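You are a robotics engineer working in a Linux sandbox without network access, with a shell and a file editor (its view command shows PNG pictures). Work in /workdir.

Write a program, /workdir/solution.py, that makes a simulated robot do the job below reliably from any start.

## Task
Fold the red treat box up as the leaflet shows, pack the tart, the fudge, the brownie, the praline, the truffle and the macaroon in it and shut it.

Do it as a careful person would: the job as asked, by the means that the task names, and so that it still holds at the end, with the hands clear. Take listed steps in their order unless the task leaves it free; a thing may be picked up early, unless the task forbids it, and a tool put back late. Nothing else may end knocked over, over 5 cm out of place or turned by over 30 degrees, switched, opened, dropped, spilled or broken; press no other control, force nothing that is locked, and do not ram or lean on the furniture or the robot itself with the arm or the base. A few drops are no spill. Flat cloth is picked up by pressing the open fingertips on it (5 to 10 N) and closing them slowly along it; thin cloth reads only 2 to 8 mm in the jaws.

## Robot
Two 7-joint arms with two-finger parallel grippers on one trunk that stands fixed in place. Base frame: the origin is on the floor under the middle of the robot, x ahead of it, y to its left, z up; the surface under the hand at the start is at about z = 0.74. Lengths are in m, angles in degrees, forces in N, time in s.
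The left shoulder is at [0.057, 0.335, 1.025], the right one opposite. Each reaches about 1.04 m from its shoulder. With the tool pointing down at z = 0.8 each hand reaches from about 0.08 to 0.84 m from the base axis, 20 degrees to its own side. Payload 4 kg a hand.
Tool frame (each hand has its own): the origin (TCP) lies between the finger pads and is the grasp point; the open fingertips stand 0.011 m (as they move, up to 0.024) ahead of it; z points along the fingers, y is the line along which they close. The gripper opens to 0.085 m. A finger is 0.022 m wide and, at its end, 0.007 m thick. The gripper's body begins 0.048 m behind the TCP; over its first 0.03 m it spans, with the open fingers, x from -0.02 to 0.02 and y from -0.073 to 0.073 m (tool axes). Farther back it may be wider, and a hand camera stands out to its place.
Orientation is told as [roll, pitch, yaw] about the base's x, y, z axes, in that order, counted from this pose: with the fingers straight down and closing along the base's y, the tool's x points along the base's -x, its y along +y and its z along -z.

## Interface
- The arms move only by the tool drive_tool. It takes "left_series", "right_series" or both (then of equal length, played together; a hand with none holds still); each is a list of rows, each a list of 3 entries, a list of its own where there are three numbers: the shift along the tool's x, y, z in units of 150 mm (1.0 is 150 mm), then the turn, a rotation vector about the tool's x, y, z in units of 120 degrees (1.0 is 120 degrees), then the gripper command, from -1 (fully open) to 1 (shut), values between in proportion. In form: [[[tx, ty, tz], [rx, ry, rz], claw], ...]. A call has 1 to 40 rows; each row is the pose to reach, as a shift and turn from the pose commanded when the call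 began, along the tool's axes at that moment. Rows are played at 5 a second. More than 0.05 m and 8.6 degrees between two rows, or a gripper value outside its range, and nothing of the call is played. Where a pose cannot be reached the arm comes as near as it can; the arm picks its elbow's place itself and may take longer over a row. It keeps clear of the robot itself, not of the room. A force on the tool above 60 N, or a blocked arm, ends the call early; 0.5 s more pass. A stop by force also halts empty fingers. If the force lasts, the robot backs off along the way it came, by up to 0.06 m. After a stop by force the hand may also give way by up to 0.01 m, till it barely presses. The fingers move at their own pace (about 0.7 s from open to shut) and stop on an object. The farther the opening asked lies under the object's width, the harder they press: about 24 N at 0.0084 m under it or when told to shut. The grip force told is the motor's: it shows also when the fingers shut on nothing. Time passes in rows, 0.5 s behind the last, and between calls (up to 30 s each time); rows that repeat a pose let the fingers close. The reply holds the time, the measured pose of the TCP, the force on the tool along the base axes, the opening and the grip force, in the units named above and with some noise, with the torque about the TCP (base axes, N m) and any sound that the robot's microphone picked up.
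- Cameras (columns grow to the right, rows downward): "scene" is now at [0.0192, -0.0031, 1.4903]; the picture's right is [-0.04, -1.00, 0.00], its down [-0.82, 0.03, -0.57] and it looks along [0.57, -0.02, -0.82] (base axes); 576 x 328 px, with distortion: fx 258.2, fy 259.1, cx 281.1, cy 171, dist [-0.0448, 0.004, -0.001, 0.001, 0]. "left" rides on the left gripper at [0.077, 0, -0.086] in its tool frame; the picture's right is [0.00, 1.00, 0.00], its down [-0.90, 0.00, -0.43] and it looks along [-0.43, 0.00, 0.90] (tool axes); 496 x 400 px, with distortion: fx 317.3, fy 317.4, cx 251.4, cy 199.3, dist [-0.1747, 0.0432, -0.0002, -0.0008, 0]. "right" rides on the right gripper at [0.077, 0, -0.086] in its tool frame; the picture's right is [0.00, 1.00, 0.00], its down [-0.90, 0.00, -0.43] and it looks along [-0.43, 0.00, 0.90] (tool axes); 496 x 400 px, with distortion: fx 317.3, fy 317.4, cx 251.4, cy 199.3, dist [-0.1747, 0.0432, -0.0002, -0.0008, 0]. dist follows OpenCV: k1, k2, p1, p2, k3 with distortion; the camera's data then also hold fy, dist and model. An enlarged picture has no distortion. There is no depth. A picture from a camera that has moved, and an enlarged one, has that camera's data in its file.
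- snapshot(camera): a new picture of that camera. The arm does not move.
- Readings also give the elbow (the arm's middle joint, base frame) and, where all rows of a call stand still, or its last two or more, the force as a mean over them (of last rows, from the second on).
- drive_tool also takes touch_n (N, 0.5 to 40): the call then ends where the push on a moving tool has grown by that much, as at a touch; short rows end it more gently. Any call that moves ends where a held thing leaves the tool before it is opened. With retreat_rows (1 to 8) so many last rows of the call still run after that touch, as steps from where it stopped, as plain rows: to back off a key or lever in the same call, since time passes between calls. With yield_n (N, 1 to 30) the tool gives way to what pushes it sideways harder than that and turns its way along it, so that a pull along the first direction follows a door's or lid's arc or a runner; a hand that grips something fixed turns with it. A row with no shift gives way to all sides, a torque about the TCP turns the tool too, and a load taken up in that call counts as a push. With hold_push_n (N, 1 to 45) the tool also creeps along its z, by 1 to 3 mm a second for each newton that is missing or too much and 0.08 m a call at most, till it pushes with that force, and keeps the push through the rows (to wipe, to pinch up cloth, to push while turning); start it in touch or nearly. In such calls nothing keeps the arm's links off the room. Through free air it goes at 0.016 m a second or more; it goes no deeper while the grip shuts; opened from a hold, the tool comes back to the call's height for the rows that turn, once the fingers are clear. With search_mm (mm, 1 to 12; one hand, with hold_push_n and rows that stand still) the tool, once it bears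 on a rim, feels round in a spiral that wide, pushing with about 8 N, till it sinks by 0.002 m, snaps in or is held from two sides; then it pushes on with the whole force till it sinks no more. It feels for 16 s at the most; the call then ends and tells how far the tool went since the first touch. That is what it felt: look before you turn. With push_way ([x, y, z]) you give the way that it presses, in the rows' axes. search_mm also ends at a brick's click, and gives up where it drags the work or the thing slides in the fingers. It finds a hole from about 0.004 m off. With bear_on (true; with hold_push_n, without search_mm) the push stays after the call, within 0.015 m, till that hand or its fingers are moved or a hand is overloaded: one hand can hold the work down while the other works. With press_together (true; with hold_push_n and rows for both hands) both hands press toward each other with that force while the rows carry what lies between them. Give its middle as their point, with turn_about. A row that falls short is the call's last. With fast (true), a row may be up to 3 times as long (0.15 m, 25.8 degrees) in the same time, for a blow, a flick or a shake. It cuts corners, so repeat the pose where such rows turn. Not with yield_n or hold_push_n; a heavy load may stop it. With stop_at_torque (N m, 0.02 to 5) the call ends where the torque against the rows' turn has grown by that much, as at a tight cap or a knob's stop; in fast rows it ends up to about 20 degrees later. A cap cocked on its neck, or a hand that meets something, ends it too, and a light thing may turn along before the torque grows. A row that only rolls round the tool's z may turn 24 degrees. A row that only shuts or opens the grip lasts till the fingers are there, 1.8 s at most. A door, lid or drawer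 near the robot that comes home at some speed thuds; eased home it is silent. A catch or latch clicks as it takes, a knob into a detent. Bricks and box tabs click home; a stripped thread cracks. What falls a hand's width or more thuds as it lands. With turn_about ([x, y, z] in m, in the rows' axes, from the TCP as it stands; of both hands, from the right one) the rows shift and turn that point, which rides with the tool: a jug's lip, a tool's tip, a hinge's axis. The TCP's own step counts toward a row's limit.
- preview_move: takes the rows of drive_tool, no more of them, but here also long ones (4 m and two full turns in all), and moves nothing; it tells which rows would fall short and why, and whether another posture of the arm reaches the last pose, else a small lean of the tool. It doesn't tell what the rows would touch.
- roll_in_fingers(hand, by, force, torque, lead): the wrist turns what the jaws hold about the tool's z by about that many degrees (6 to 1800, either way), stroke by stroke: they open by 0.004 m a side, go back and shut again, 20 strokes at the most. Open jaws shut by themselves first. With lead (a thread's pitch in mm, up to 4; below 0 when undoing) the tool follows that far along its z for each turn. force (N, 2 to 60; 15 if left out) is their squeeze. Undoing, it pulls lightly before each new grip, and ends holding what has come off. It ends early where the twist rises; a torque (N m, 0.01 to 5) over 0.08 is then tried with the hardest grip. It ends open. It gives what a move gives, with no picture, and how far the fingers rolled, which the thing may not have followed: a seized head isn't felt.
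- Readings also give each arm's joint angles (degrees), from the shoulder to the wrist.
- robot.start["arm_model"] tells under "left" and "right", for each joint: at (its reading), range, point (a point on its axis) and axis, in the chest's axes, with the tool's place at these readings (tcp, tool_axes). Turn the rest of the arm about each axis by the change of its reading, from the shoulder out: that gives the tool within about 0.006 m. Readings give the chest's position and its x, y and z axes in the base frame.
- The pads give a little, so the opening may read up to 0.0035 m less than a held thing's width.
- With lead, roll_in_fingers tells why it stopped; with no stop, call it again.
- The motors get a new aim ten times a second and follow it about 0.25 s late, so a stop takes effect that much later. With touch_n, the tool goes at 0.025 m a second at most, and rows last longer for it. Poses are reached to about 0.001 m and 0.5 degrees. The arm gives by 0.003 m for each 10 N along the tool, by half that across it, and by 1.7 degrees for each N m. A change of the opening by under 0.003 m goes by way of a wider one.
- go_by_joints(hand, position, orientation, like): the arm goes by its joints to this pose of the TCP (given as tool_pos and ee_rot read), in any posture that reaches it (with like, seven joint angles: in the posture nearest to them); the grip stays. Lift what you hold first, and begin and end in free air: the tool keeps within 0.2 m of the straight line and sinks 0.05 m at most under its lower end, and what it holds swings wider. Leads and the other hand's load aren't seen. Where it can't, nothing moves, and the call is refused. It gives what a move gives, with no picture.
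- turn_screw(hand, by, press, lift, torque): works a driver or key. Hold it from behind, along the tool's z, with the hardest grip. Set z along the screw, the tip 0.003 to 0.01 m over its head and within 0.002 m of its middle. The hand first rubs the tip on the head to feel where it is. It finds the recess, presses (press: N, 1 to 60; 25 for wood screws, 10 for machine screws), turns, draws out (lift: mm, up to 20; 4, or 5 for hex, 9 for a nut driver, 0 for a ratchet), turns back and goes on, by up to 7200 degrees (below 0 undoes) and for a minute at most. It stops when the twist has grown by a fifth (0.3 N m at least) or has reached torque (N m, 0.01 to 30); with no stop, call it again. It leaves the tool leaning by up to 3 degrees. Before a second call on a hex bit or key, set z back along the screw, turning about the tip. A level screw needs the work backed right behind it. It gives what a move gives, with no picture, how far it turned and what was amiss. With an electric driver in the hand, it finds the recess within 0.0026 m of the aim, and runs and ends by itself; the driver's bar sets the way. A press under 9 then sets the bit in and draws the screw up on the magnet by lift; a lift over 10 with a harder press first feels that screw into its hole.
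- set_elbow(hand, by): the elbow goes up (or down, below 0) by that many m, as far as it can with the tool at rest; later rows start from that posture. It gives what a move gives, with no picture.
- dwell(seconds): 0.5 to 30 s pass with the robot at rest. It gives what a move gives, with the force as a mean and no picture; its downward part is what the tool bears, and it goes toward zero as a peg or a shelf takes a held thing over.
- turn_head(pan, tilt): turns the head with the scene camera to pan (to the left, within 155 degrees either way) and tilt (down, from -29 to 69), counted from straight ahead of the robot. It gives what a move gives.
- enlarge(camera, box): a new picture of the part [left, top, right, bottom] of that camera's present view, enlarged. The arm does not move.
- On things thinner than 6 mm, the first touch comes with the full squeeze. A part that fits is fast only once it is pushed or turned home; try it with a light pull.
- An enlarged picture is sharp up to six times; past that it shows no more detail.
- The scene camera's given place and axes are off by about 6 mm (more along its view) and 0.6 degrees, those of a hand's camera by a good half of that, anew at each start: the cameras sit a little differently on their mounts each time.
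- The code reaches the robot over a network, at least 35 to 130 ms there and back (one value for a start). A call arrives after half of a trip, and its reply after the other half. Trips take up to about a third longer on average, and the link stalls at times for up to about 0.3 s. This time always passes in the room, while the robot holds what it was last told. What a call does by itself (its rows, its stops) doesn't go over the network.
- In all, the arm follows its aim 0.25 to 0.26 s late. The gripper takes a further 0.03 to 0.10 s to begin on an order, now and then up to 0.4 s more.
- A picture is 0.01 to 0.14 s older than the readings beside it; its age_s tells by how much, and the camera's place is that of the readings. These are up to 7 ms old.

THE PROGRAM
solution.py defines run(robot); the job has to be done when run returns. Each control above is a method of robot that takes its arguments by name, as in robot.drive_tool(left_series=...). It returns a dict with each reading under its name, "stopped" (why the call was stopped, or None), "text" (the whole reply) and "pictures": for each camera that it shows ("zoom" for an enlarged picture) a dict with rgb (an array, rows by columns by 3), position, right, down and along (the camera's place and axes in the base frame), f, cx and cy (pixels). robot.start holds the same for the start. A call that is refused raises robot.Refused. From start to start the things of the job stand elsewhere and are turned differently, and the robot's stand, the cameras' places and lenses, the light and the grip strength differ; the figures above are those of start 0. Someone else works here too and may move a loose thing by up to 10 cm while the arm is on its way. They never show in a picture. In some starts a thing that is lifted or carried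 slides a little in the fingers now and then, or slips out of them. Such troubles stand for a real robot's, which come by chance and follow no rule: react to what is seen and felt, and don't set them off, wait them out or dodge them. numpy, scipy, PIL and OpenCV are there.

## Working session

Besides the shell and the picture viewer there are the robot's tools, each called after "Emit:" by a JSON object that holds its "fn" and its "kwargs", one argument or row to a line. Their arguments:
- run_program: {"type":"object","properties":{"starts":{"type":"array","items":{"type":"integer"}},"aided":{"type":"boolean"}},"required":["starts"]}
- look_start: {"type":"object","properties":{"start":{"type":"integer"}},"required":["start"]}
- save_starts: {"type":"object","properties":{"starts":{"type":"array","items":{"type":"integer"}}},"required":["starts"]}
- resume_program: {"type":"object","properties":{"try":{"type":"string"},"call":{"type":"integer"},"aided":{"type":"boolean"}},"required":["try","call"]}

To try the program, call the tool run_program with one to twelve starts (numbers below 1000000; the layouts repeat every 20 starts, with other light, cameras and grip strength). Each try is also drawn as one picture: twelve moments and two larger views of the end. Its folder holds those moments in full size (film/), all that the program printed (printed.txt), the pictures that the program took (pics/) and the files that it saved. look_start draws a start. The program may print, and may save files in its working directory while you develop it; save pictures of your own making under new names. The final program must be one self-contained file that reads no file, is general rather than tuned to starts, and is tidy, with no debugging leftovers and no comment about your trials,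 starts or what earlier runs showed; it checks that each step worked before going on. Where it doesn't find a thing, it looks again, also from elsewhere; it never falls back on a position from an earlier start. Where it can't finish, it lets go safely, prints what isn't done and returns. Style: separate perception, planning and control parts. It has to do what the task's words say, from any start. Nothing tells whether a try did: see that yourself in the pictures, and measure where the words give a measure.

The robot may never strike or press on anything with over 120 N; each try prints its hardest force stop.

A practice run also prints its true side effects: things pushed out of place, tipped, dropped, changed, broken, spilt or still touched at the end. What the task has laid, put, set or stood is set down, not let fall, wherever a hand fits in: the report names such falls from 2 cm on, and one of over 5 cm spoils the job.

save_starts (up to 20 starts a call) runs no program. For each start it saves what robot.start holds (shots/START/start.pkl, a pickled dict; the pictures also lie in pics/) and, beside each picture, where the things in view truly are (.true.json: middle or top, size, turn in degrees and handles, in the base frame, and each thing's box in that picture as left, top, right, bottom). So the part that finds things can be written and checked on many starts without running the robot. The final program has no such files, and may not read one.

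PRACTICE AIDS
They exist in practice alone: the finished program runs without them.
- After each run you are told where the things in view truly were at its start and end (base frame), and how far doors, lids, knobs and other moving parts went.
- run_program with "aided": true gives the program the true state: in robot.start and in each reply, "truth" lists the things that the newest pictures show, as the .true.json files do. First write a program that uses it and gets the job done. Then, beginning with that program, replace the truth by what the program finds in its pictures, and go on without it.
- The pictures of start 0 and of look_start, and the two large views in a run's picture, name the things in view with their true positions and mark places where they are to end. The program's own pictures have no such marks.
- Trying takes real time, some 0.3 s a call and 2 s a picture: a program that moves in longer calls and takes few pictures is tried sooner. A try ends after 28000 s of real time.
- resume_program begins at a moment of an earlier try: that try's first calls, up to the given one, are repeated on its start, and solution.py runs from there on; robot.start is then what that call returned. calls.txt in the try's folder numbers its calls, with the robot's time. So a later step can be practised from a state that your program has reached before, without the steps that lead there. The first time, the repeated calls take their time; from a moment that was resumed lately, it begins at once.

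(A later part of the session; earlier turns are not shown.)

Emit:
{"fn": "run_program", "kwargs": {
  "starts": [1,3,4,5,6,8,10,11,14,15,16,18],
  "aided": true
}}

```text
start 1: the program ran to its end; ended at 639 s after 389 calls; force stops 0; side effects: none; picture: runs/050_start1/film.png
truly, at the start (base frame, m): red treat box middle [0.593, -0.315, 0.741], turned 134.0 degrees; tart middle [0.579, -0.024, 0.749], turned -151.0 degrees; red treat box inside top [0.592, -0.316, 0.743], turned 134.0 degrees; fudge middle [0.484, -0.03, 0.749], turned -93.0 degrees; brownie middle [0.601, 0.083, 0.749], turned -140.0 degrees; praline middle [0.525, 0.28, 0.748], turned 69.0 degrees; truffle middle [0.72, 0.012, 0.753], turned 141.0 degrees; macaroon middle [0.687, 0.158, 0.752], turned -67.0 degrees; red treat box right back ear middle [0.422, -0.314, 0.741], turned to 0.0 degrees (shut 90.0, open 0.0); red treat box right side middle [0.51, -0.229, 0.741], turned to 0.0 degrees (shut 90.0, open 0.0); red treat box back wall middle [0.504, -0.401, 0.741], turned to -0.0 degrees (shut 90.0, open 0.0); red treat box right lid wing middle [0.34, -0.408, 0.741], turned to 0.0 degrees (shut 90.0, open 0.0); red treat box right front ear middle [0.599, -0.144, 0.741], turned to 0.0 degrees (shut 90.0, open 0.0); red treat box lid middle [0.418, -0.484, 0.741], turned to -0.0 degrees (shut 90.0, open 0.0); red treat box front wall middle [0.683, -0.228, 0.741], turned to -0.0 degrees (shut 90.0, open 0.0); red treat box left back ear middle [0.588, -0.485, 0.741], turned to 0.0 degrees (shut 90.0, open 0.0)
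truly, at the end (base frame, m): red treat box middle [0.578, -0.195, 0.741], turned -179.0 degrees; tart middle [0.525, -0.175, 0.752], turned -152.0 degrees; red treat box inside top [0.578, -0.197, 0.743], turned -179.0 degrees; fudge middle [0.528, -0.237, 0.752], turned -179.0 degrees; brownie middle [0.578, -0.17, 0.752], turned -179.0 degrees; praline middle [0.632, -0.173, 0.751], turned 70.0 degrees; truffle middle [0.635, -0.232, 0.756], turned 142.0 degrees; macaroon middle [0.58, -0.232, 0.755], turned -66.0 degrees; red treat box right lid wing middle [0.493, -0.3, 0.876], turned to 90.3 degrees (shut 90.0, open 0.0); red treat box lid flap middle [0.579, -0.29, 0.969], turned to 75.2 degrees (shut 90.0, open 0.0); red treat box lid middle [0.58, -0.32, 0.874], turned to 45.9 degrees (shut 90.0, open 0.0); red treat box right back ear middle [0.517, -0.291, 0.769], turned to 86.4 degrees (shut 90.0, open 0.0); red treat box back wall middle [0.58, -0.31, 0.762], turned to 48.8 degrees (shut 90.0, open 0.0); red treat box left lid wing middle [0.666, -0.297, 0.876], turned to 90.3 degrees (shut 90.0, open 0.0)
truly, parts that move: red treat box right back ear turns from 90 (shut) to 0 (open) degrees: 0 at the start, -67 to 162.8 on the way, 86.4 at the end; red treat box right side turns from 90 (shut) to 0 (open) degrees: 0 at the start, 0 to 158 on the way, 89.1 at the end; red treat box back wall turns from 90 (shut) to 0 (open) degrees: -0 at the start, -0.1 to 90.4 on the way, 48.8 at the end; red treat box right lid wing turns from 90 (shut) to 0 (open) degrees: 0 at the start, 0 to 153.5 on the way, 90.3 at the end; red treat box right front ear turns from 90 (shut) to 0 (open) degrees: 0 at the start, -67.1 to 160.2 on the way, 89.6 at the end; red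 treat box lid turns from 90 (shut) to 0 (open) degrees: -0 at the start, -0.9 to 83.2 on the way, 45.9 at the end; red treat box front wall turns from 90 (shut) to 0 (open) degrees: -0 at the start, -0.1 to 90.5 on the way, 89.6 at the end; red treat box left back ear turns from 90 (shut) to 0 (open) degrees: 0 at the start, -72.2 to 161.8 on the way, 86.2 at the end

start 3: the program ran to its end; ended at 599 s after 383 calls; force stops 0; side effects: none; picture: runs/050_start3/film.png
truly, at the start (base frame, m): red treat box middle [0.548, -0.241, 0.741], turned 155.0 degrees; tart middle [0.509, 0.318, 0.749], turned 100.0 degrees; red treat box inside top [0.548, -0.243, 0.743], turned 155.0 degrees; fudge middle [0.434, 0.185, 0.749], turned -109.0 degrees; brownie middle [0.426, 0.322, 0.749], turned 40.0 degrees; praline middle [0.623, 0.183, 0.748], turned 153.0 degrees; truffle middle [0.466, 0.045, 0.753], turned 161.0 degrees; macaroon middle [0.57, 0.085, 0.752], turned -174.0 degrees; red treat box right front ear middle [0.491, -0.08, 0.741], turned to -0.0 degrees (shut 90.0, open 0.0); red treat box right side middle [0.44, -0.191, 0.741], turned to 0.0 degrees (shut 90.0, open 0.0); red treat box front wall middle [0.6, -0.128, 0.741], turned to -0.0 degrees (shut 90.0, open 0.0); red treat box wall top middle [0.613, -0.1, 0.741], turned to -0.0 degrees (shut 90.0, open 0.0); red treat box inner wall middle [0.626, -0.072, 0.741], turned to -0.0 degrees (shut 90.0, open 0.0); red treat box right back ear middle [0.389, -0.303, 0.741], turned to 0.0 degrees (shut 90.0, open 0.0); red treat box back wall middle [0.497, -0.354, 0.741], turned to -0.0 degrees (shut 90.0, open 0.0); red treat box left front ear middle [0.708, -0.179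, 0.741], turned to -0.0 degrees (shut 90.0, open 0.0)
truly, at the end (base frame, m): red treat box middle [0.505, -0.108, 0.741], turned 179.0 degrees; tart middle [0.454, -0.085, 0.752], turned 101.0 degrees; red treat box inside top [0.505, -0.11, 0.743], turned 179.0 degrees; fudge middle [0.45, -0.145, 0.752], turned 179.0 degrees; brownie middle [0.506, -0.083, 0.752], turned -2.0 degrees; praline middle [0.559, -0.087, 0.751], turned 152.0 degrees; truffle middle [0.558, -0.149, 0.756], turned 160.0 degrees; macaroon middle [0.504, -0.146, 0.755], turned 179.0 degrees; red treat box right lid wing middle [0.417, -0.191, 0.87], turned to 89.7 degrees (shut 90.0, open 0.0); red treat box lid middle [0.503, -0.214, 0.873], turned to 54.1 degrees (shut 90.0, open 0.0); red treat box wall top middle [0.506, -0.015, 0.797], turned to 83.2 degrees (shut 90.0, open 0.0); red treat box right front ear middle [0.443, -0.014, 0.769], turned to 89.6 degrees (shut 90.0, open 0.0); red treat box front wall middle [0.506, -0.012, 0.769], turned to 89.5 degrees (shut 90.0, open 0.0); red treat box lid flap middle [0.504, -0.166, 0.968], turned to 55.4 degrees (shut 90.0, open 0.0); red treat box inner wall middle [0.506, -0.019, 0.77], turned to 96.0 degrees (shut 90.0, open 0.0); red treat box right back ear middle [0.441, -0.203, 0.769], turned to 86.9 degrees (shut 90.0, open 0.0)
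truly, parts that move: red treat box right front ear turns from 90 (shut) to 0 (open) degrees: -0 at the start, -68.5 to 159.2 on the way, 89.6 at the end; red treat box right side turns from 90 (shut) to 0 (open) degrees: 0 at the start, 0 to 158.6 on the way, 89.5 at the end; red treat box front wall turns from 90 (shut) to 0 (open) degrees: -0 at the start, -0 to 90.5 on the way, 89.5 at the end; red treat box wall top turns from 90 (shut) to 0 (open) degrees: -0 at the start, -0.3 to 97.9 on the way, 83.2 at the end; red treat box inner wall turns from 90 (shut) to 0 (open) degrees: -0 at the start, -0 to 108.9 on the way, 96 at the end; red treat box right back ear turns from 90 (shut) to 0 (open) degrees: 0 at the start, -68.4 to 162.6 on the way, 86.9 at the end; red treat box back wall turns from 90 (shut) to 0 (open) degrees: -0 at the start, -0.8 to 90.4 on the way, 52 at the end; red treat box left front ear turns from 90 (shut) to 0 (open) degrees: -0 at the start, -70.9 to 161 on the way, 89.6 at the end

start 4: the program ran to its end; ended at 579 s after 361 calls; force stops 0; side effects: none; picture: runs/050_start4/film.png
truly, at the start (base frame, m): red treat box middle [0.539, -0.223, 0.741], turned 157.0 degrees; tart middle [0.503, 0.116, 0.749], turned 174.0 degrees; red treat box inside top [0.538, -0.225, 0.743], turned 157.0 degrees; fudge middle [0.469, 0.205, 0.749], turned -11.0 degrees; brownie middle [0.612, 0.124, 0.749], turned 81.0 degrees; praline middle [0.691, 0.165, 0.748], turned 125.0 degrees; truffle middle [0.542, 0.362, 0.753], turned -44.0 degrees; macaroon middle [0.714, 0.051, 0.752], turned -96.0 degrees; red treat box right side middle [0.429, -0.176, 0.741], turned to 0.0 degrees (shut 90.0, open 0.0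); red treat box front wall middle [0.588, -0.109, 0.741], turned to -0.0 degrees (shut 90.0, open 0.0); red treat box right front ear middle [0.478, -0.064, 0.741], turned to -0.0 degrees (shut 90.0, open 0.0); red treat box wall top middle [0.6, -0.081, 0.741], turned to -0.0 degrees (shut 90.0, open 0.0); red treat box back wall middle [0.489, -0.337, 0.741], turned to -0.0 degrees (shut 90.0, open 0.0); red treat box left side middle [0.648, -0.271, 0.741], turned to -0.0 degrees (shut 90.0, open 0.0); red treat box inner wall middle [0.612, -0.053, 0.741], turned to -0.0 degrees (shut 90.0, open 0.0); red treat box right back ear middle [0.381, -0.289, 0.741], turned to 0.0 degrees (shut 90.0, open 0.0)
truly, at the end (base frame, m): red treat box middle [0.537, -0.052, 0.741], turned 178.0 degrees; tart middle [0.486, -0.025, 0.752], turned 173.0 degrees; red treat box inside top [0.537, -0.053, 0.743], turned 178.0 degrees; fudge middle [0.487, -0.089, 0.752], turned -2.0 degrees; brownie middle [0.542, -0.028, 0.752], turned 88.0 degrees; praline middle [0.593, -0.031, 0.751], turned 124.0 degrees; truffle middle [0.593, -0.089, 0.756], turned -45.0 degrees; macaroon middle [0.536, -0.088, 0.755], turned -97.0 degrees; red treat box wall top middle [0.54, 0.042, 0.797], turned to 82.1 degrees (shut 90.0, open 0.0); red treat box front wall middle [0.54, 0.045, 0.769], turned to 89.5 degrees (shut 90.0, open 0.0); red treat box inner wall middle [0.54, 0.038, 0.77], turned to 97.1 degrees (shut 90.0, open 0.0); red treat box right side middle [0.446, -0.049, 0.769], turned to 89.5 degrees (shut 90.0, open 0.0); red treat box right lid wing middle [0.447, -0.146, 0.875], turned to 89.1 degrees (shut 90.0, open 0.0); red treat box lid middle [0.534, -0.171, 0.875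], turned to 47.2 degrees (shut 90.0, open 0.0); red treat box lid flap middle [0.535, -0.136, 0.968], turned to 74.9 degrees (shut 90.0, open 0.0)
truly, parts that move: red treat box right side turns from 90 (shut) to 0 (open) degrees: 0 at the start, 0 to 158.5 on the way, 89.5 at the end; red treat box front wall turns from 90 (shut) to 0 (open) degrees: -0 at the start, -0.1 to 90.5 on the way, 89.5 at the end; red treat box right front ear turns from 90 (shut) to 0 (open) degrees: -0 at the start, -68.7 to 162.6 on the way, 89.6 at the end; red treat box wall top turns from 90 (shut) to 0 (open) degrees: -0 at the start, -0.2 to 96.9 on the way, 82.1 at the end; red treat box back wall turns from 90 (shut) to 0 (open) degrees: -0 at the start, -0.1 to 90.5 on the way, 50.6 at the end; red treat box left side turns from 90 (shut) to 0 (open) degrees: -0 at the start, -0 to 159.5 on the way, 89.1 at the end; red treat box inner wall turns from 90 (shut) to 0 (open) degrees: -0 at the start, -0 to 108.9 on the way, 97.1 at the end; red treat box right back ear turns from 90 (shut) to 0 (open) degrees: 0 at the start, -68.7 to 161.5 on the way, 86.8 at the end

start 5: the program ran to its end; ended at 586 s after 360 calls; force stops 0; side effects: none; picture: runs/050_start5/film.png
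truly, at the start (base frame, m): red treat box middle [0.502, -0.241, 0.741], turned 177.0 degrees; tart middle [0.335, 0.106, 0.749], turned 91.0 degrees; red treat box inside top [0.502, -0.243, 0.743], turned 177.0 degrees; fudge middle [0.632, 0.06, 0.749], turned -9.0 degrees; brownie middle [0.449, 0.076, 0.749], turned -116.0 degrees; praline middle [0.47, 0.18, 0.748], turned -170.0 degrees; truffle middle [0.37, 0.173, 0.753], turned -111.0 degrees; macaroon middle [0.557, 0.216, 0.752], turned -36.0 degrees; red treat box front wall middle [0.507, -0.117, 0.741], turned to -0.0 degrees (shut 90.0, open 0.0); red treat box wall top middle [0.509, -0.086, 0.741], turned to -0.0 degrees (shut 90.0, open 0.0); red treat box inner wall middle [0.51, -0.055, 0.741], turned to -0.0 degrees (shut 90.0, open 0.0); red treat box left front ear middle [0.626, -0.124, 0.741], turned to -0.0 degrees (shut 90.0, open 0.0); red treat box right front ear middle [0.388, -0.113, 0.741], turned to -0.0 degrees (shut 90.0, open 0.0); red treat box left side middle [0.621, -0.246, 0.741], turned to 0.0 degrees (shut 90.0, open 0.0); red treat box right side middle [0.383, -0.236, 0.741], turned to 0.0 degrees (shut 90.0, open 0.0); box leaflet middle [0.8, -0.138, 0.873], turned -90.0 degrees
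truly, at the end (base frame, m): red treat box middle [0.484, -0.088, 0.741], turned 178.0 degrees; tart middle [0.434, -0.061, 0.752], turned 89.0 degrees; red treat box inside top [0.484, -0.089, 0.743], turned 178.0 degrees; fudge middle [0.432, -0.12, 0.752], turned -2.0 degrees; brownie middle [0.487, -0.06, 0.752], turned -92.0 degrees; praline middle [0.541, -0.065, 0.751], turned -172.0 degrees; truffle middle [0.535, -0.126, 0.756], turned -114.0 degrees; macaroon middle [0.482, -0.122, 0.755], turned -38.0 degrees; red treat box wall top middle [0.488, 0.006, 0.797], turned to 78.0 degrees (shut 90.0, open 0.0); red treat box front wall middle [0.488, 0.009, 0.769], turned to 89.6 degrees (shut 90.0, open 0.0); red treat box inner wall middle [0.488, 0.002, 0.771], turned to 101.1 degrees (shut 90.0, open 0.0); red treat box lid flap middle [0.481, -0.169, 0.968], turned to 74.1 degrees (shut 90.0, open 0.0); red treat box right side middle [0.392, -0.084, 0.769], turned to 88.8 degrees (shut 90.0, open 0.0); red treat box right lid wing middle [0.394, -0.18, 0.875], turned to 89.5 degrees (shut 90.0, open 0.0); red treat box left side middle [0.576, -0.091, 0.769], turned to 88.9 degrees (shut 90.0, open 0.0); red treat box left lid wing middle [0.568, -0.187, 0.875], turned to 89.4 degrees (shut 90.0, open 0.0)
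truly, parts that move: red treat box front wall turns from 90 (shut) to 0 (open) degrees: -0 at the start, -0.1 to 90.6 on the way, 89.6 at the end; red treat box wall top turns from 90 (shut) to 0 (open) degrees: -0 at the start, -0.2 to 80.9 on the way, 78 at the end; red treat box inner wall turns from 90 (shut) to 0 (open) degrees: -0 at the start, -0 to 127.7 on the way, 101.1 at the end; red treat box left front ear turns from 90 (shut) to 0 (open) degrees: -0 at the start, -73.4 to 163 on the way, 89.6 at the end; red treat box right front ear turns from 90 (shut) to 0 (open) degrees: -0 at the start, -68.7 to 161.4 on the way, 89.9 at the end; red treat box left side turns from 90 (shut) to 0 (open) degrees: 0 at the start, 0 to 159.5 on the way, 88.9 at the end; red treat box right side turns from 90 (shut) to 0 (open) degrees: 0 at the start, 0 to 158.3 on the way, 88.8 at the end; red treat box right lid wing turns from 90 (shut) to 0 (open) degrees: 0 at the start, 0 to 154 on the way, 89.5 at the end

start 6: the program ran to its end; ended at 605 s after 357 calls; force stops 0; side effects: none; picture: runs/050_start6/film.png
truly, at the start (base frame, m): red treat box middle [0.477, -0.211, 0.741], turned -169.0 degrees; tart middle [0.417, 0.244, 0.749], turned 156.0 degrees; red treat box inside top [0.478, -0.213, 0.743], turned -169.0 degrees; fudge middle [0.506, 0.313, 0.749], turned -129.0 degrees; brownie middle [0.352, 0.078, 0.749], turned 163.0 degrees; praline middle [0.417, 0.157, 0.748], turned -168.0 degrees; truffle middle [0.613, 0.078, 0.753], turned -160.0 degrees; macaroon middle [0.522, 0.115, 0.752], turned 99.0 degrees; red treat box left side middle [0.594, -0.189, 0.741], turned to 0.0 degrees (shut 90.0, open 0.0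); red treat box front wall middle [0.454, -0.089, 0.741], turned to -0.0 degrees (shut 90.0, open 0.0); red treat box left front ear middle [0.571, -0.069, 0.741], turned to -0.0 degrees (shut 90.0, open 0.0); red treat box back wall middle [0.501, -0.333, 0.741], turned to -0.0 degrees (shut 90.0, open 0.0); red treat box wall top middle [0.448, -0.059, 0.741], turned to -0.0 degrees (shut 90.0, open 0.0); red treat box right side middle [0.36, -0.233, 0.741], turned to 0.0 degrees (shut 90.0, open 0.0); red treat box left back ear middle [0.617, -0.309, 0.741], turned to 0.0 degrees (shut 90.0, open 0.0); red treat box inner wall middle [0.443, -0.029, 0.741], turned to -0.0 degrees (shut 90.0, open 0.0)
truly, at the end (base frame, m): red treat box middle [0.455, -0.112, 0.741], turned 180.0 degrees; tart middle [0.403, -0.09, 0.752], turned 155.0 degrees; red treat box inside top [0.455, -0.114, 0.743], turned 180.0 degrees; fudge middle [0.406, -0.15, 0.752], turned -179.0 degrees; brownie middle [0.456, -0.088, 0.752], turned 180.0 degrees; praline middle [0.51, -0.09, 0.751], turned -168.0 degrees; truffle middle [0.508, -0.15, 0.756], turned -160.0 degrees; macaroon middle [0.454, -0.149, 0.755], turned 100.0 degrees; red treat box wall top middle [0.455, -0.018, 0.797], turned to 81.9 degrees (shut 90.0, open 0.0); red treat box front wall middle [0.455, -0.015, 0.769], turned to 89.5 degrees (shut 90.0, open 0.0); red treat box inner wall middle [0.455, -0.022, 0.77], turned to 97.2 degrees (shut 90.0, open 0.0); red treat box right front ear middle [0.393, -0.019, 0.769], turned to 89.6 degrees (shut 90.0, open 0.0); red treat box lid flap middle [0.455, -0.19, 0.969], turned to 68.8 degrees (shut 90.0, open 0.0); red treat box right side middle [0.363, -0.112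, 0.769], turned to 89.0 degrees (shut 90.0, open 0.0); red treat box right lid wing middle [0.368, -0.206, 0.875], turned to 88.4 degrees (shut 90.0, open 0.0); red treat box left side middle [0.547, -0.112, 0.769], turned to 88.9 degrees (shut 90.0, open 0.0)
truly, parts that move: red treat box left side turns from 90 (shut) to 0 (open) degrees: 0 at the start, 0 to 159.4 on the way, 88.9 at the end; red treat box front wall turns from 90 (shut) to 0 (open) degrees: -0 at the start, -0.1 to 90.5 on the way, 89.5 at the end; red treat box left front ear turns from 90 (shut) to 0 (open) degrees: -0 at the start, -73.1 to 159.5 on the way, 89.6 at the end; red treat box back wall turns from 90 (shut) to 0 (open) degrees: -0 at the start, -0.1 to 90.5 on the way, 51 at the end; red treat box wall top turns from 90 (shut) to 0 (open) degrees: -0 at the start, -0.2 to 97 on the way, 81.9 at the end; red treat box right side turns from 90 (shut) to 0 (open) degrees: 0 at the start, 0 to 158.1 on the way, 89 at the end; red treat box left back ear turns from 90 (shut) to 0 (open) degrees: 0 at the start, -73 to 157.9 on the way, 86.4 at the end; red treat box inner wall turns from 90 (shut) to 0 (open) degrees: -0 at the start, -0 to 110.6 on the way, 97.2 at the end

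start 8: the program ran to its end; ended at 627 s after 388 calls; force stops 0; side effects: none; picture: runs/050_start8/film.png
truly, at the start (base frame, m): red treat box middle [0.524, -0.184, 0.741], turned -174.0 degrees; tart middle [0.533, 0.26, 0.749], turned -105.0 degrees; red treat box inside top [0.525, -0.186, 0.743], turned -174.0 degrees; fudge middle [0.635, 0.168, 0.749], turned -112.0 degrees; brownie middle [0.495, 0.184, 0.749], turned -86.0 degrees; praline middle [0.745, 0.172, 0.748], turned -171.0 degrees; truffle middle [0.654, 0.067, 0.753], turned -13.0 degrees; macaroon middle [0.711, 0.276, 0.752], turned 21.0 degrees; red treat box right side middle [0.406, -0.197, 0.741], turned to 0.0 degrees (shut 90.0, open 0.0); red treat box back wall middle [0.538, -0.308, 0.741], turned to -0.0 degrees (shut 90.0, open 0.0); red treat box front wall middle [0.511, -0.06, 0.741], turned to -0.0 degrees (shut 90.0, open 0.0); red treat box left side middle [0.643, -0.171, 0.741], turned to 0.0 degrees (shut 90.0, open 0.0); red treat box right back ear middle [0.42, -0.319, 0.741], turned to 0.0 degrees (shut 90.0, open 0.0); red treat box right front ear middle [0.393, -0.075, 0.741], turned to -0.0 degrees (shut 90.0, open 0.0); red treat box wall top middle [0.508, -0.03, 0.741], turned to -0.0 degrees (shut 90.0, open 0.0); red treat box left back ear middle [0.656, -0.293, 0.741], turned to 0.0 degrees (shut 90.0, open 0.0)
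truly, at the end (base frame, m): red treat box middle [0.513, -0.023, 0.741], turned -178.0 degrees; tart middle [0.462, -0.002, 0.752], turned -113.0 degrees; red treat box inside top [0.513, -0.025, 0.743], turned -178.0 degrees; fudge middle [0.46, -0.057, 0.752], turned 180.0 degrees; brownie middle [0.515, 0.001, 0.752], turned -89.0 degrees; praline middle [0.567, 0.0, 0.751], turned -169.0 degrees; truffle middle [0.576, -0.053, 0.756], turned -3.0 degrees; macaroon middle [0.517, -0.061, 0.755], turned 24.0 degrees; red treat box wall top middle [0.509, 0.07, 0.797], turned to 82.4 degrees (shut 90.0, open 0.0); red treat box lid flap middle [0.522, -0.262, 0.93], turned to 76.4 degrees (shut 90.0, open 0.0); red treat box front wall middle [0.509, 0.073, 0.769], turned to 89.5 degrees (shut 90.0, open 0.0); red treat box inner wall middle [0.509, 0.066, 0.77], turned to 96.8 degrees (shut 90.0, open 0.0); red treat box right lid wing middle [0.433, -0.211, 0.854], turned to 91.0 degrees (shut 90.0, open 0.0); red treat box lid middle [0.521, -0.224, 0.838], turned to 29.8 degrees (shut 90.0, open 0.0); red treat box right side middle [0.421, -0.027, 0.769], turned to 88.8 degrees (shut 90.0, open 0.0)
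truly, parts that move: red treat box right side turns from 90 (shut) to 0 (open) degrees: 0 at the start, 0 to 160.1 on the way, 88.8 at the end; red treat box back wall turns from 90 (shut) to 0 (open) degrees: -0 at the start, -0.1 to 63.8 on the way, 24.4 at the end; red treat box front wall turns from 90 (shut) to 0 (open) degrees: -0 at the start, -0 to 90.5 on the way, 89.5 at the end; red treat box left side turns from 90 (shut) to 0 (open) degrees: 0 at the start, 0 to 158.6 on the way, 88.8 at the end; red treat box right back ear turns from 90 (shut) to 0 (open) degrees: 0 at the start, -75.5 to 157.7 on the way, 81.6 at the end; red treat box right front ear turns from 90 (shut) to 0 (open) degrees: -0 at the start, -75.5 to 162.5 on the way, 89.9 at the end; red treat box wall top turns from 90 (shut) to 0 (open) degrees: -0 at the start, -0.2 to 97.1 on the way, 82.4 at the end; red treat box left back ear turns from 90 (shut) to 0 (open) degrees: 0 at the start, -70.6 to 160.1 on the way, 81.8 at the end

start 10: the program ran to its end; ended at 589 s after 371 calls; force stops 0; side effects: none; picture: runs/050_start10/film.png
truly, at the start (base frame, m): red treat box middle [0.45, -0.132, 0.741], turned 171.0 degrees; tart middle [0.591, 0.328, 0.749], turned -175.0 degrees; red treat box inside top [0.449, -0.134, 0.743], turned 171.0 degrees; fudge middle [0.522, 0.253, 0.749], turned 47.0 degrees; brownie middle [0.602, 0.048, 0.749], turned 14.0 degrees; praline middle [0.507, 0.136, 0.748], turned -26.0 degrees; truffle middle [0.709, 0.222, 0.753], turned -99.0 degrees; macaroon middle [0.631, 0.144, 0.752], turned -4.0 degrees; red treat box left side middle [0.568, -0.151, 0.741], turned to -0.0 degrees (shut 90.0, open 0.0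); red treat box left back ear middle [0.549, -0.272, 0.741], turned to 0.0 degrees (shut 90.0, open 0.0); red treat box back wall middle [0.431, -0.255, 0.741], turned to -0.0 degrees (shut 90.0, open 0.0); red treat box left front ear middle [0.586, -0.029, 0.741], turned to -0.0 degrees (shut 90.0, open 0.0); red treat box front wall middle [0.469, -0.01, 0.741], turned to -0.0 degrees (shut 90.0, open 0.0); red treat box right side middle [0.332, -0.114, 0.741], turned to -0.0 degrees (shut 90.0, open 0.0); red treat box right back ear middle [0.313, -0.235, 0.741], turned to 0.0 degrees (shut 90.0, open 0.0); red treat box wall top middle [0.473, 0.021, 0.741], turned to -0.0 degrees (shut 90.0, open 0.0)
truly, at the end (base frame, m): red treat box middle [0.471, -0.093, 0.741], turned 179.0 degrees; tart middle [0.419, -0.069, 0.752], turned 180.0 degrees; red treat box inside top [0.471, -0.094, 0.743], turned 179.0 degrees; fudge middle [0.418, -0.131, 0.752], turned -1.0 degrees; brownie middle [0.473, -0.068, 0.752], turned -1.0 degrees; praline middle [0.525, -0.072, 0.751], turned -26.0 degrees; truffle middle [0.524, -0.131, 0.756], turned -101.0 degrees; macaroon middle [0.468, -0.13, 0.755], turned -4.0 degrees; red treat box wall top middle [0.472, 0.001, 0.797], turned to 83.5 degrees (shut 90.0, open 0.0); red treat box front wall middle [0.472, 0.004, 0.769], turned to 89.5 degrees (shut 90.0, open 0.0); red treat box inner wall middle [0.472, -0.003, 0.77], turned to 95.7 degrees (shut 90.0, open 0.0); red treat box lid middle [0.47, -0.198, 0.873], turned to 53.8 degrees (shut 90.0, open 0.0); red treat box right lid wing middle [0.383, -0.176, 0.871], turned to 88.8 degrees (shut 90.0, open 0.0); red treat box lid flap middle [0.47, -0.152, 0.967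], turned to 59.9 degrees (shut 90.0, open 0.0)
truly, parts that move: red treat box left side turns from 90 (shut) to 0 (open) degrees: -0 at the start, -0 to 159.5 on the way, 89 at the end; red treat box left back ear turns from 90 (shut) to 0 (open) degrees: 0 at the start, -73.5 to 159.2 on the way, 86.5 at the end; red treat box back wall turns from 90 (shut) to 0 (open) degrees: -0 at the start, -0.1 to 90.5 on the way, 51.8 at the end; red treat box left front ear turns from 90 (shut) to 0 (open) degrees: -0 at the start, -73.5 to 161.4 on the way, 89.6 at the end; red treat box front wall turns from 90 (shut) to 0 (open) degrees: -0 at the start, -0.1 to 90.5 on the way, 89.5 at the end; red treat box right side turns from 90 (shut) to 0 (open) degrees: -0 at the start, -0 to 158.3 on the way, 89.1 at the end; red treat box right back ear turns from 90 (shut) to 0 (open) degrees: 0 at the start, -68.2 to 161.5 on the way, 86.6 at the end; red treat box wall top turns from 90 (shut) to 0 (open) degrees: -0 at the start, -0.4 to 97 on the way, 83.5 at the end

start 11: the program ran to its end; ended at 247 s after 162 calls; force stops 0; side effects: none; picture: runs/050_start11/film.png
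truly, at the start (base frame, m): red treat box middle [0.469, -0.21, 0.741], turned -179.0 degrees; tart middle [0.474, 0.209, 0.749], turned 84.0 degrees; red treat box inside top [0.469, -0.212, 0.743], turned -179.0 degrees; fudge middle [0.548, 0.266, 0.749], turned -138.0 degrees; brownie middle [0.519, 0.113, 0.749], turned 0.0 degrees; praline middle [0.344, 0.115, 0.748], turned 152.0 degrees; truffle middle [0.393, 0.221, 0.753], turned 4.0 degrees; macaroon middle [0.6, 0.045, 0.752], turned -170.0 degrees; red treat box left front ear middle [0.585, -0.085, 0.741], turned to -0.0 degrees (shut 90.0, open 0.0); red treat box front wall middle [0.466, -0.086, 0.741], turned to -0.0 degrees (shut 90.0, open 0.0); red treat box wall top middle [0.465, -0.055, 0.741], turned to -0.0 degrees (shut 90.0, open 0.0); red treat box left side middle [0.588, -0.208, 0.741], turned to 0.0 degrees (shut 90.0, open 0.0); red treat box inner wall middle [0.464, -0.025, 0.741], turned to -0.0 degrees (shut 90.0, open 0.0); red treat box right front ear middle [0.347, -0.091, 0.741], turned to -0.0 degrees (shut 90.0, open 0.0); red treat box right side middle [0.349, -0.213, 0.741], turned to 0.0 degrees (shut 90.0, open 0.0); red treat box left back ear middle [0.59, -0.33, 0.741], turned to 0.0 degrees (shut 90.0, open 0.0)
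truly, at the end (base frame, m): red treat box middle [0.468, -0.21, 0.742], turned -179.0 degrees; tart middle [0.474, 0.209, 0.749], turned 84.0 degrees; red treat box inside top [0.469, -0.212, 0.743], turned -179.0 degrees; fudge middle [0.548, 0.266, 0.749], turned -138.0 degrees; brownie middle [0.519, 0.113, 0.749], turned 0.0 degrees; praline middle [0.344, 0.115, 0.748], turned 152.0 degrees; truffle middle [0.393, 0.221, 0.753], turned 4.0 degrees; macaroon middle [0.6, 0.045, 0.752], turned -170.0 degrees; red treat box right lid wing middle [0.365, -0.46, 0.742], turned to 0.1 degrees (shut 90.0, open 0.0); red treat box lid flap middle [0.477, -0.568, 0.742], turned to 0.0 degrees (shut 90.0, open 0.0); red treat box lid middle [0.474, -0.454, 0.741], turned to 0.0 degrees (shut 90.0, open 0.0); red treat box right back ear middle [0.352, -0.336, 0.742], turned to -0.0 degrees (shut 90.0, open 0.0); red treat box back wall middle [0.471, -0.335, 0.742], turned to -0.0 degrees (shut 90.0, open 0.0); red treat box left lid wing middle [0.583, -0.455, 0.742], turned to 0.1 degrees (shut 90.0, open 0.0); red treat box left back ear middle [0.59, -0.33, 0.742], turned to -0.0 degrees (shut 90.0, open 0.0); red treat box inner wall middle [0.464, -0.025, 0.742], turned to -0.0 degrees (shut 90.0, open 0.0)
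truly, parts that move: red treat box left front ear turns from 90 (shut) to 0 (open) degrees: -0 at the start, -0 to -0 on the way, 0 at the end; red treat box front wall turns from 90 (shut) to 0 (open) degrees: -0 at the start, -0 to -0 on the way, 0 at the end; red treat box wall top turns from 90 (shut) to 0 (open) degrees: -0 at the start, -0 to -0 on the way, -0 at the end; red treat box left side turns from 90 (shut) to 0 (open) degrees: 0 at the start, 0 to 0 on the way, -0 at the end; red treat box inner wall turns from 90 (shut) to 0 (open) degrees: -0 at the start, -0 to -0 on the way, -0 at the end; red treat box right front ear turns from 90 (shut) to 0 (open) degrees: -0 at the start, -0 to -0 on the way, 0 at the end; red treat box right side turns from 90 (shut) to 0 (open) degrees: 0 at the start, 0 to 0 on the way, -0 at the end; red treat box left back ear turns from 90 (shut) to 0 (open) degrees: 0 at the start, 0 to 0 on the way, -0 at the end

start 14: the program ran to its end; ended at 567 s after 351 calls; force stops 0; side effects: sweet brownie broken; picture: runs/050_start14/film.png
truly, at the start (base frame, m): red treat box middle [0.404, -0.222, 0.741], turned -171.0 degrees; tart middle [0.553, 0.09, 0.749], turned 165.0 degrees; red treat box inside top [0.404, -0.224, 0.743], turned -171.0 degrees; fudge middle [0.326, 0.269, 0.749], turned 20.0 degrees; brownie middle [0.441, 0.135, 0.749], turned -101.0 degrees; praline middle [0.315, 0.196, 0.748], turned 144.0 degrees; truffle middle [0.564, 0.168, 0.753], turned 66.0 degrees; macaroon middle [0.35, 0.069, 0.752], turned 36.0 degrees; red treat box left side middle [0.521, -0.204, 0.741], turned to 0.0 degrees (shut 90.0, open 0.0); red treat box left front ear middle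 [0.502, -0.083, 0.741], turned to -0.0 degrees (shut 90.0, open 0.0); red treat box front wall middle [0.385, -0.099, 0.741], turned to -0.0 degrees (shut 90.0, open 0.0); red treat box wall top middle [0.38, -0.069, 0.741], turned to -0.0 degrees (shut 90.0, open 0.0); red treat box left back ear middle [0.54, -0.325, 0.741], turned to 0.0 degrees (shut 90.0, open 0.0); red treat box inner wall middle [0.375, -0.039, 0.741], turned to -0.0 degrees (shut 90.0, open 0.0); box leaflet middle [0.806, -0.233, 0.873], turned -81.0 degrees; red treat box back wall middle [0.423, -0.345, 0.741], turned to -0.0 degrees (shut 90.0, open 0.0)
truly, at the end (base frame, m): red treat box middle [0.441, -0.126, 0.741], turned -177.0 degrees; tart middle [0.387, -0.107, 0.752], turned 168.0 degrees; red treat box inside top [0.441, -0.127, 0.743], turned -177.0 degrees; fudge middle [0.39, -0.165, 0.752], turned 3.0 degrees; brownie middle [0.442, -0.102, 0.752], turned -87.0 degrees; praline middle [0.495, -0.102, 0.751], turned 147.0 degrees; truffle middle [0.496, -0.162, 0.756], turned 69.0 degrees; macaroon middle [0.446, -0.164, 0.755], turned 39.0 degrees; red treat box wall top middle [0.436, -0.032, 0.797], turned to 81.2 degrees (shut 90.0, open 0.0); red treat box front wall middle [0.436, -0.029, 0.769], turned to 89.6 degrees (shut 90.0, open 0.0); red treat box inner wall middle [0.437, -0.036, 0.77], turned to 98.0 degrees (shut 90.0, open 0.0); red treat box right front ear middle [0.374, -0.035, 0.769], turned to 89.6 degrees (shut 90.0, open 0.0); red treat box lid flap middle [0.445, -0.212, 0.968], turned to 75.7 degrees (shut 90.0, open 0.0); red treat box right side middle [0.349, -0.13, 0.769], turned to 89.4 degrees (shut 90.0, open 0.0); red treat box left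 side middle [0.533, -0.121, 0.769], turned to 89.0 degrees (shut 90.0, open 0.0); red treat box lid middle [0.447, -0.246, 0.875], turned to 46.9 degrees (shut 90.0, open 0.0)
truly, parts that move: red treat box left side turns from 90 (shut) to 0 (open) degrees: 0 at the start, 0 to 159.3 on the way, 89 at the end; red treat box left front ear turns from 90 (shut) to 0 (open) degrees: -0 at the start, -72.8 to 160 on the way, 89.6 at the end; red treat box front wall turns from 90 (shut) to 0 (open) degrees: -0 at the start, -0 to 90.5 on the way, 89.6 at the end; red treat box wall top turns from 90 (shut) to 0 (open) degrees: -0 at the start, -0.3 to 97 on the way, 81.2 at the end; red treat box left back ear turns from 90 (shut) to 0 (open) degrees: 0 at the start, -72.7 to 162.7 on the way, 86.4 at the end; red treat box inner wall turns from 90 (shut) to 0 (open) degrees: -0 at the start, -0 to 109.7 on the way, 98 at the end; red treat box back wall turns from 90 (shut) to 0 (open) degrees: -0 at the start, -0.5 to 90.5 on the way, 50.3 at the end; red treat box right lid wing turns from 90 (shut) to 0 (open) degrees: 0 at the start, 0 to 152.2 on the way, 89.1 at the end

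start 15: the program ran to its end; ended at 605 s after 374 calls; force stops 0; side effects: none; picture: runs/050_start15/film.png
truly, at the start (base frame, m): red treat box middle [0.467, -0.317, 0.741], turned 177.0 degrees; tart middle [0.311, 0.116, 0.749], turned 49.0 degrees; red treat box inside top [0.467, -0.319, 0.743], turned 177.0 degrees; fudge middle [0.425, -0.021, 0.749], turned -168.0 degrees; brownie middle [0.334, 0.256, 0.749], turned 165.0 degrees; praline middle [0.446, 0.192, 0.748], turned 165.0 degrees; truffle middle [0.655, 0.101, 0.753], turned 14.0 degrees; macaroon middle [0.64, 0.003, 0.752], turned -23.0 degrees; red treat box front wall middle [0.473, -0.193, 0.741], turned to -0.0 degrees (shut 90.0, open 0.0); red treat box wall top middle [0.475, -0.162, 0.741], turned to -0.0 degrees (shut 90.0, open 0.0); red treat box inner wall middle [0.476, -0.132, 0.741], turned to -0.0 degrees (shut 90.0, open 0.0); red treat box left front ear middle [0.592, -0.201, 0.741], turned to -0.0 degrees (shut 90.0, open 0.0); red treat box left side middle [0.587, -0.323, 0.741], turned to 0.0 degrees (shut 90.0, open 0.0); box leaflet middle [0.714, -0.35, 0.873], turned -95.0 degrees; red treat box right front ear middle [0.354, -0.189, 0.741], turned to -0.0 degrees (shut 90.0, open 0.0); red treat box right side middle [0.348, -0.312, 0.741], turned to 0.0 degrees (shut 90.0, open 0.0)
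truly, at the end (base frame, m): red treat box middle [0.379, -0.2, 0.741], turned -180.0 degrees; tart middle [0.327, -0.177, 0.752], turned 52.0 degrees; red treat box inside top [0.379, -0.201, 0.743], turned -180.0 degrees; fudge middle [0.329, -0.236, 0.752], turned -179.0 degrees; brownie middle [0.381, -0.176, 0.752], turned -180.0 degrees; praline middle [0.432, -0.176, 0.751], turned 156.0 degrees; truffle middle [0.435, -0.236, 0.756], turned 21.0 degrees; macaroon middle [0.379, -0.236, 0.755], turned -23.0 degrees; red treat box back wall middle [0.379, -0.297, 0.769], turned to 87.6 degrees (shut 90.0, open 0.0); red treat box right back ear middle [0.317, -0.294, 0.769], turned to 89.5 degrees (shut 90.0, open 0.0); red treat box left back ear middle [0.442, -0.293, 0.769], turned to 89.5 degrees (shut 90.0, open 0.0); red treat box lid middle [0.379, -0.207, 0.798], turned to 91.1 degrees (shut 90.0, open 0.0); red treat box right lid wing middle [0.291, -0.203, 0.777], turned to 89.6 degrees (shut 90.0, open 0.0); red treat box right side middle [0.287, -0.2, 0.769], turned to 89.5 degrees (shut 90.0, open 0.0); red treat box left lid wing middle [0.466, -0.202, 0.777], turned to 89.7 degrees (shut 90.0, open 0.0)
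truly, parts that move: red treat box front wall turns from 90 (shut) to 0 (open) degrees: -0 at the start, -0 to 90.5 on the way, 89.6 at the end; red treat box wall top turns from 90 (shut) to 0 (open) degrees: -0 at the start, -0.2 to 97.1 on the way, 80.1 at the end; red treat box inner wall turns from 90 (shut) to 0 (open) degrees: -0 at the start, -0 to 109 on the way, 99.1 at the end; red treat box left front ear turns from 90 (shut) to 0 (open) degrees: -0 at the start, -69.4 to 163.7 on the way, 89.6 at the end; red treat box left side turns from 90 (shut) to 0 (open) degrees: 0 at the start, 0 to 158.5 on the way, 88.9 at the end; red treat box right front ear turns from 90 (shut) to 0 (open) degrees: -0 at the start, -62.1 to 156.6 on the way, 89.6 at the end; red treat box right side turns from 90 (shut) to 0 (open) degrees: 0 at the start, 0 to 156.5 on the way, 89.5 at the end; red treat box right lid wing turns from 90 (shut) to 0 (open) degrees: 0 at the start, 0 to 152.4 on the way, 89.6 at the end

start 16: the program ran to its end; ended at 653 s after 405 calls; force stops 0; side effects: none; picture: runs/050_start16/film.png
truly, at the start (base frame, m): red treat box middle [0.562, -0.22, 0.742], turned 162.0 degrees; tart middle [0.368, 0.104, 0.749], turned 157.0 degrees; red treat box inside top [0.561, -0.221, 0.743], turned 162.0 degrees; fudge middle [0.384, -0.058, 0.749], turned 59.0 degrees; brownie middle [0.493, 0.031, 0.749], turned -77.0 degrees; praline middle [0.528, 0.202, 0.748], turned 62.0 degrees; truffle middle [0.549, 0.091, 0.753], turned 176.0 degrees; macaroon middle [0.645, 0.111, 0.752], turned -15.0 degrees; red treat box right side middle [0.449, -0.182, 0.742], turned to -0.0 degrees (shut 90.0, open 0.0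); red treat box right front ear middle [0.488, -0.066, 0.741], turned to 0.0 degrees (shut 90.0, open 0.0); red treat box front wall middle [0.601, -0.102, 0.741], turned to 0.0 degrees (shut 90.0, open 0.0); red treat box wall top middle [0.611, -0.073, 0.741], turned to 0.0 degrees (shut 90.0, open 0.0); red treat box inner wall middle [0.621, -0.044, 0.741], turned to 0.0 degrees (shut 90.0, open 0.0); red treat box right back ear middle [0.41, -0.298, 0.742], turned to 0.0 degrees (shut 90.0, open 0.0); red treat box back wall middle [0.522, -0.338, 0.742], turned to -0.0 degrees (shut 90.0, open 0.0); red treat box left side middle [0.675, -0.258, 0.742], turned to 0.0 degrees (shut 90.0, open 0.0)
truly, at the end (base frame, m): red treat box middle [0.531, -0.177, 0.741], turned -179.0 degrees; tart middle [0.479, -0.155, 0.752], turned 155.0 degrees; red treat box inside top [0.531, -0.178, 0.743], turned -179.0 degrees; fudge middle [0.476, -0.213, 0.752], turned 2.0 degrees; brownie middle [0.533, -0.151, 0.752], turned -89.0 degrees; praline middle [0.585, -0.151, 0.751], turned 63.0 degrees; truffle middle [0.586, -0.212, 0.756], turned 178.0 degrees; macaroon middle [0.532, -0.213, 0.755], turned -14.0 degrees; red treat box right lid wing middle [0.446, -0.274, 0.875], turned to 89.5 degrees (shut 90.0, open 0.0); red treat box lid flap middle [0.533, -0.257, 0.97], turned to 69.0 degrees (shut 90.0, open 0.0); red treat box lid middle [0.534, -0.294, 0.875], turned to 48.1 degrees (shut 90.0, open 0.0); red treat box right back ear middle [0.47, -0.273, 0.77], turned to 86.4 degrees (shut 90.0, open 0.0); red treat box left lid wing middle [0.619, -0.27, 0.875], turned to 93.9 degrees (shut 90.0, open 0.0); red treat box back wall middle [0.534, -0.291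, 0.763], turned to 50.7 degrees (shut 90.0, open 0.0)
truly, parts that move: red treat box right side turns from 90 (shut) to 0 (open) degrees: -0 at the start, -0 to 158.5 on the way, 88.9 at the end; red treat box right front ear turns from 90 (shut) to 0 (open) degrees: 0 at the start, -69.3 to 160.7 on the way, 89.6 at the end; red treat box front wall turns from 90 (shut) to 0 (open) degrees: 0 at the start, 0 to 90.5 on the way, 89.8 at the end; red treat box wall top turns from 90 (shut) to 0 (open) degrees: 0 at the start, -0.2 to 80.7 on the way, 78.2 at the end; red treat box inner wall turns from 90 (shut) to 0 (open) degrees: 0 at the start, 0 to 124.6 on the way, 100.9 at the end; red treat box right back ear turns from 90 (shut) to 0 (open) degrees: 0 at the start, -69.3 to 161.1 on the way, 86.4 at the end; red treat box back wall turns from 90 (shut) to 0 (open) degrees: -0 at the start, -0.1 to 90.4 on the way, 50.7 at the end; red treat box left side turns from 90 (shut) to 0 (open) degrees: 0 at the start, 0 to 158.9 on the way, 89 at the end

start 18: the program ran to its end; ended at 609 s after 358 calls; force stops 0; side effects: none; picture: runs/050_start18/film.png
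truly, at the start (base frame, m): red treat box middle [0.605, -0.155, 0.741], turned -173.0 degrees; tart middle [0.768, 0.087, 0.749], turned 4.0 degrees; red treat box inside top [0.605, -0.157, 0.743], turned -173.0 degrees; fudge middle [0.638, 0.176, 0.749], turned 63.0 degrees; brownie middle [0.629, 0.271, 0.749], turned 29.0 degrees; praline middle [0.463, 0.261, 0.748], turned 153.0 degrees; truffle middle [0.567, 0.155, 0.753], turned -159.0 degrees; macaroon middle [0.485, 0.104, 0.752], turned 45.0 degrees; red treat box right front ear middle [0.472, -0.048, 0.741], turned to -0.0 degrees (shut 90.0, open 0.0); red treat box right side middle [0.487, -0.17, 0.741], turned to 0.0 degrees (shut 90.0, open 0.0); red treat box front wall middle [0.59, -0.032, 0.741], turned to -0.0 degrees (shut 90.0, open 0.0); red treat box wall top middle [0.586, -0.001, 0.741], turned to -0.0 degrees (shut 90.0, open 0.0); red treat box inner wall middle [0.582, 0.029, 0.741], turned to -0.0 degrees (shut 90.0, open 0.0); red treat box right back ear middle [0.503, -0.291, 0.741], turned to 0.0 degrees (shut 90.0, open 0.0); red treat box back wall middle [0.621, -0.278, 0.741], turned to -0.0 degrees (shut 90.0, open 0.0); red treat box left front ear middle [0.708, -0.018, 0.741], turned to -0.0 degrees (shut 90.0, open 0.0)
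truly, at the end (base frame, m): red treat box middle [0.547, -0.048, 0.741], turned -179.0 degrees; tart middle [0.493, -0.024, 0.752], turned 26.0 degrees; red treat box inside top [0.547, -0.05, 0.743], turned -179.0 degrees; fudge middle [0.497, -0.082, 0.752], turned 1.0 degrees; brownie middle [0.546, -0.024, 0.752], turned 1.0 degrees; praline middle [0.6, -0.023, 0.751], turned 154.0 degrees; truffle middle [0.6, -0.083, 0.756], turned -158.0 degrees; macaroon middle [0.547, -0.084, 0.755], turned 46.0 degrees; red treat box wall top middle [0.546, 0.045, 0.797], turned to 81.9 degrees (shut 90.0, open 0.0); red treat box front wall middle [0.546, 0.049, 0.769], turned to 89.5 degrees (shut 90.0, open 0.0); red treat box inner wall middle [0.546, 0.042, 0.77], turned to 97.2 degrees (shut 90.0, open 0.0); red treat box right side middle [0.455, -0.05, 0.769], turned to 88.9 degrees (shut 90.0, open 0.0); red treat box right lid wing middle [0.462, -0.147, 0.875], turned to 89.3 degrees (shut 90.0, open 0.0)
truly, parts that move: red treat box right front ear turns from 90 (shut) to 0 (open) degrees: -0 at the start, -69.5 to 162.2 on the way, 89.7 at the end; red treat box right side turns from 90 (shut) to 0 (open) degrees: 0 at the start, 0 to 158.5 on the way, 88.9 at the end; red treat box front wall turns from 90 (shut) to 0 (open) degrees: -0 at the start, -0.1 to 90.5 on the way, 89.5 at the end; red treat box wall top turns from 90 (shut) to 0 (open) degrees: -0 at the start, -0.3 to 97.2 on the way, 81.9 at the end; red treat box inner wall turns from 90 (shut) to 0 (open) degrees: -0 at the start, -0 to 109.3 on the way, 97.2 at the end; red treat box right back ear turns from 90 (shut) to 0 (open) degrees: 0 at the start, -69.4 to 159.8 on the way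, 86.3 at the end; red treat box back wall turns from 90 (shut) to 0 (open) degrees: -0 at the start, -0.1 to 90.5 on the way, 50.2 at the end; red treat box left front ear turns from 90 (shut) to 0 (open) degrees: -0 at the start, -71.8 to 160.8 on the way, 89.6 at the end
```

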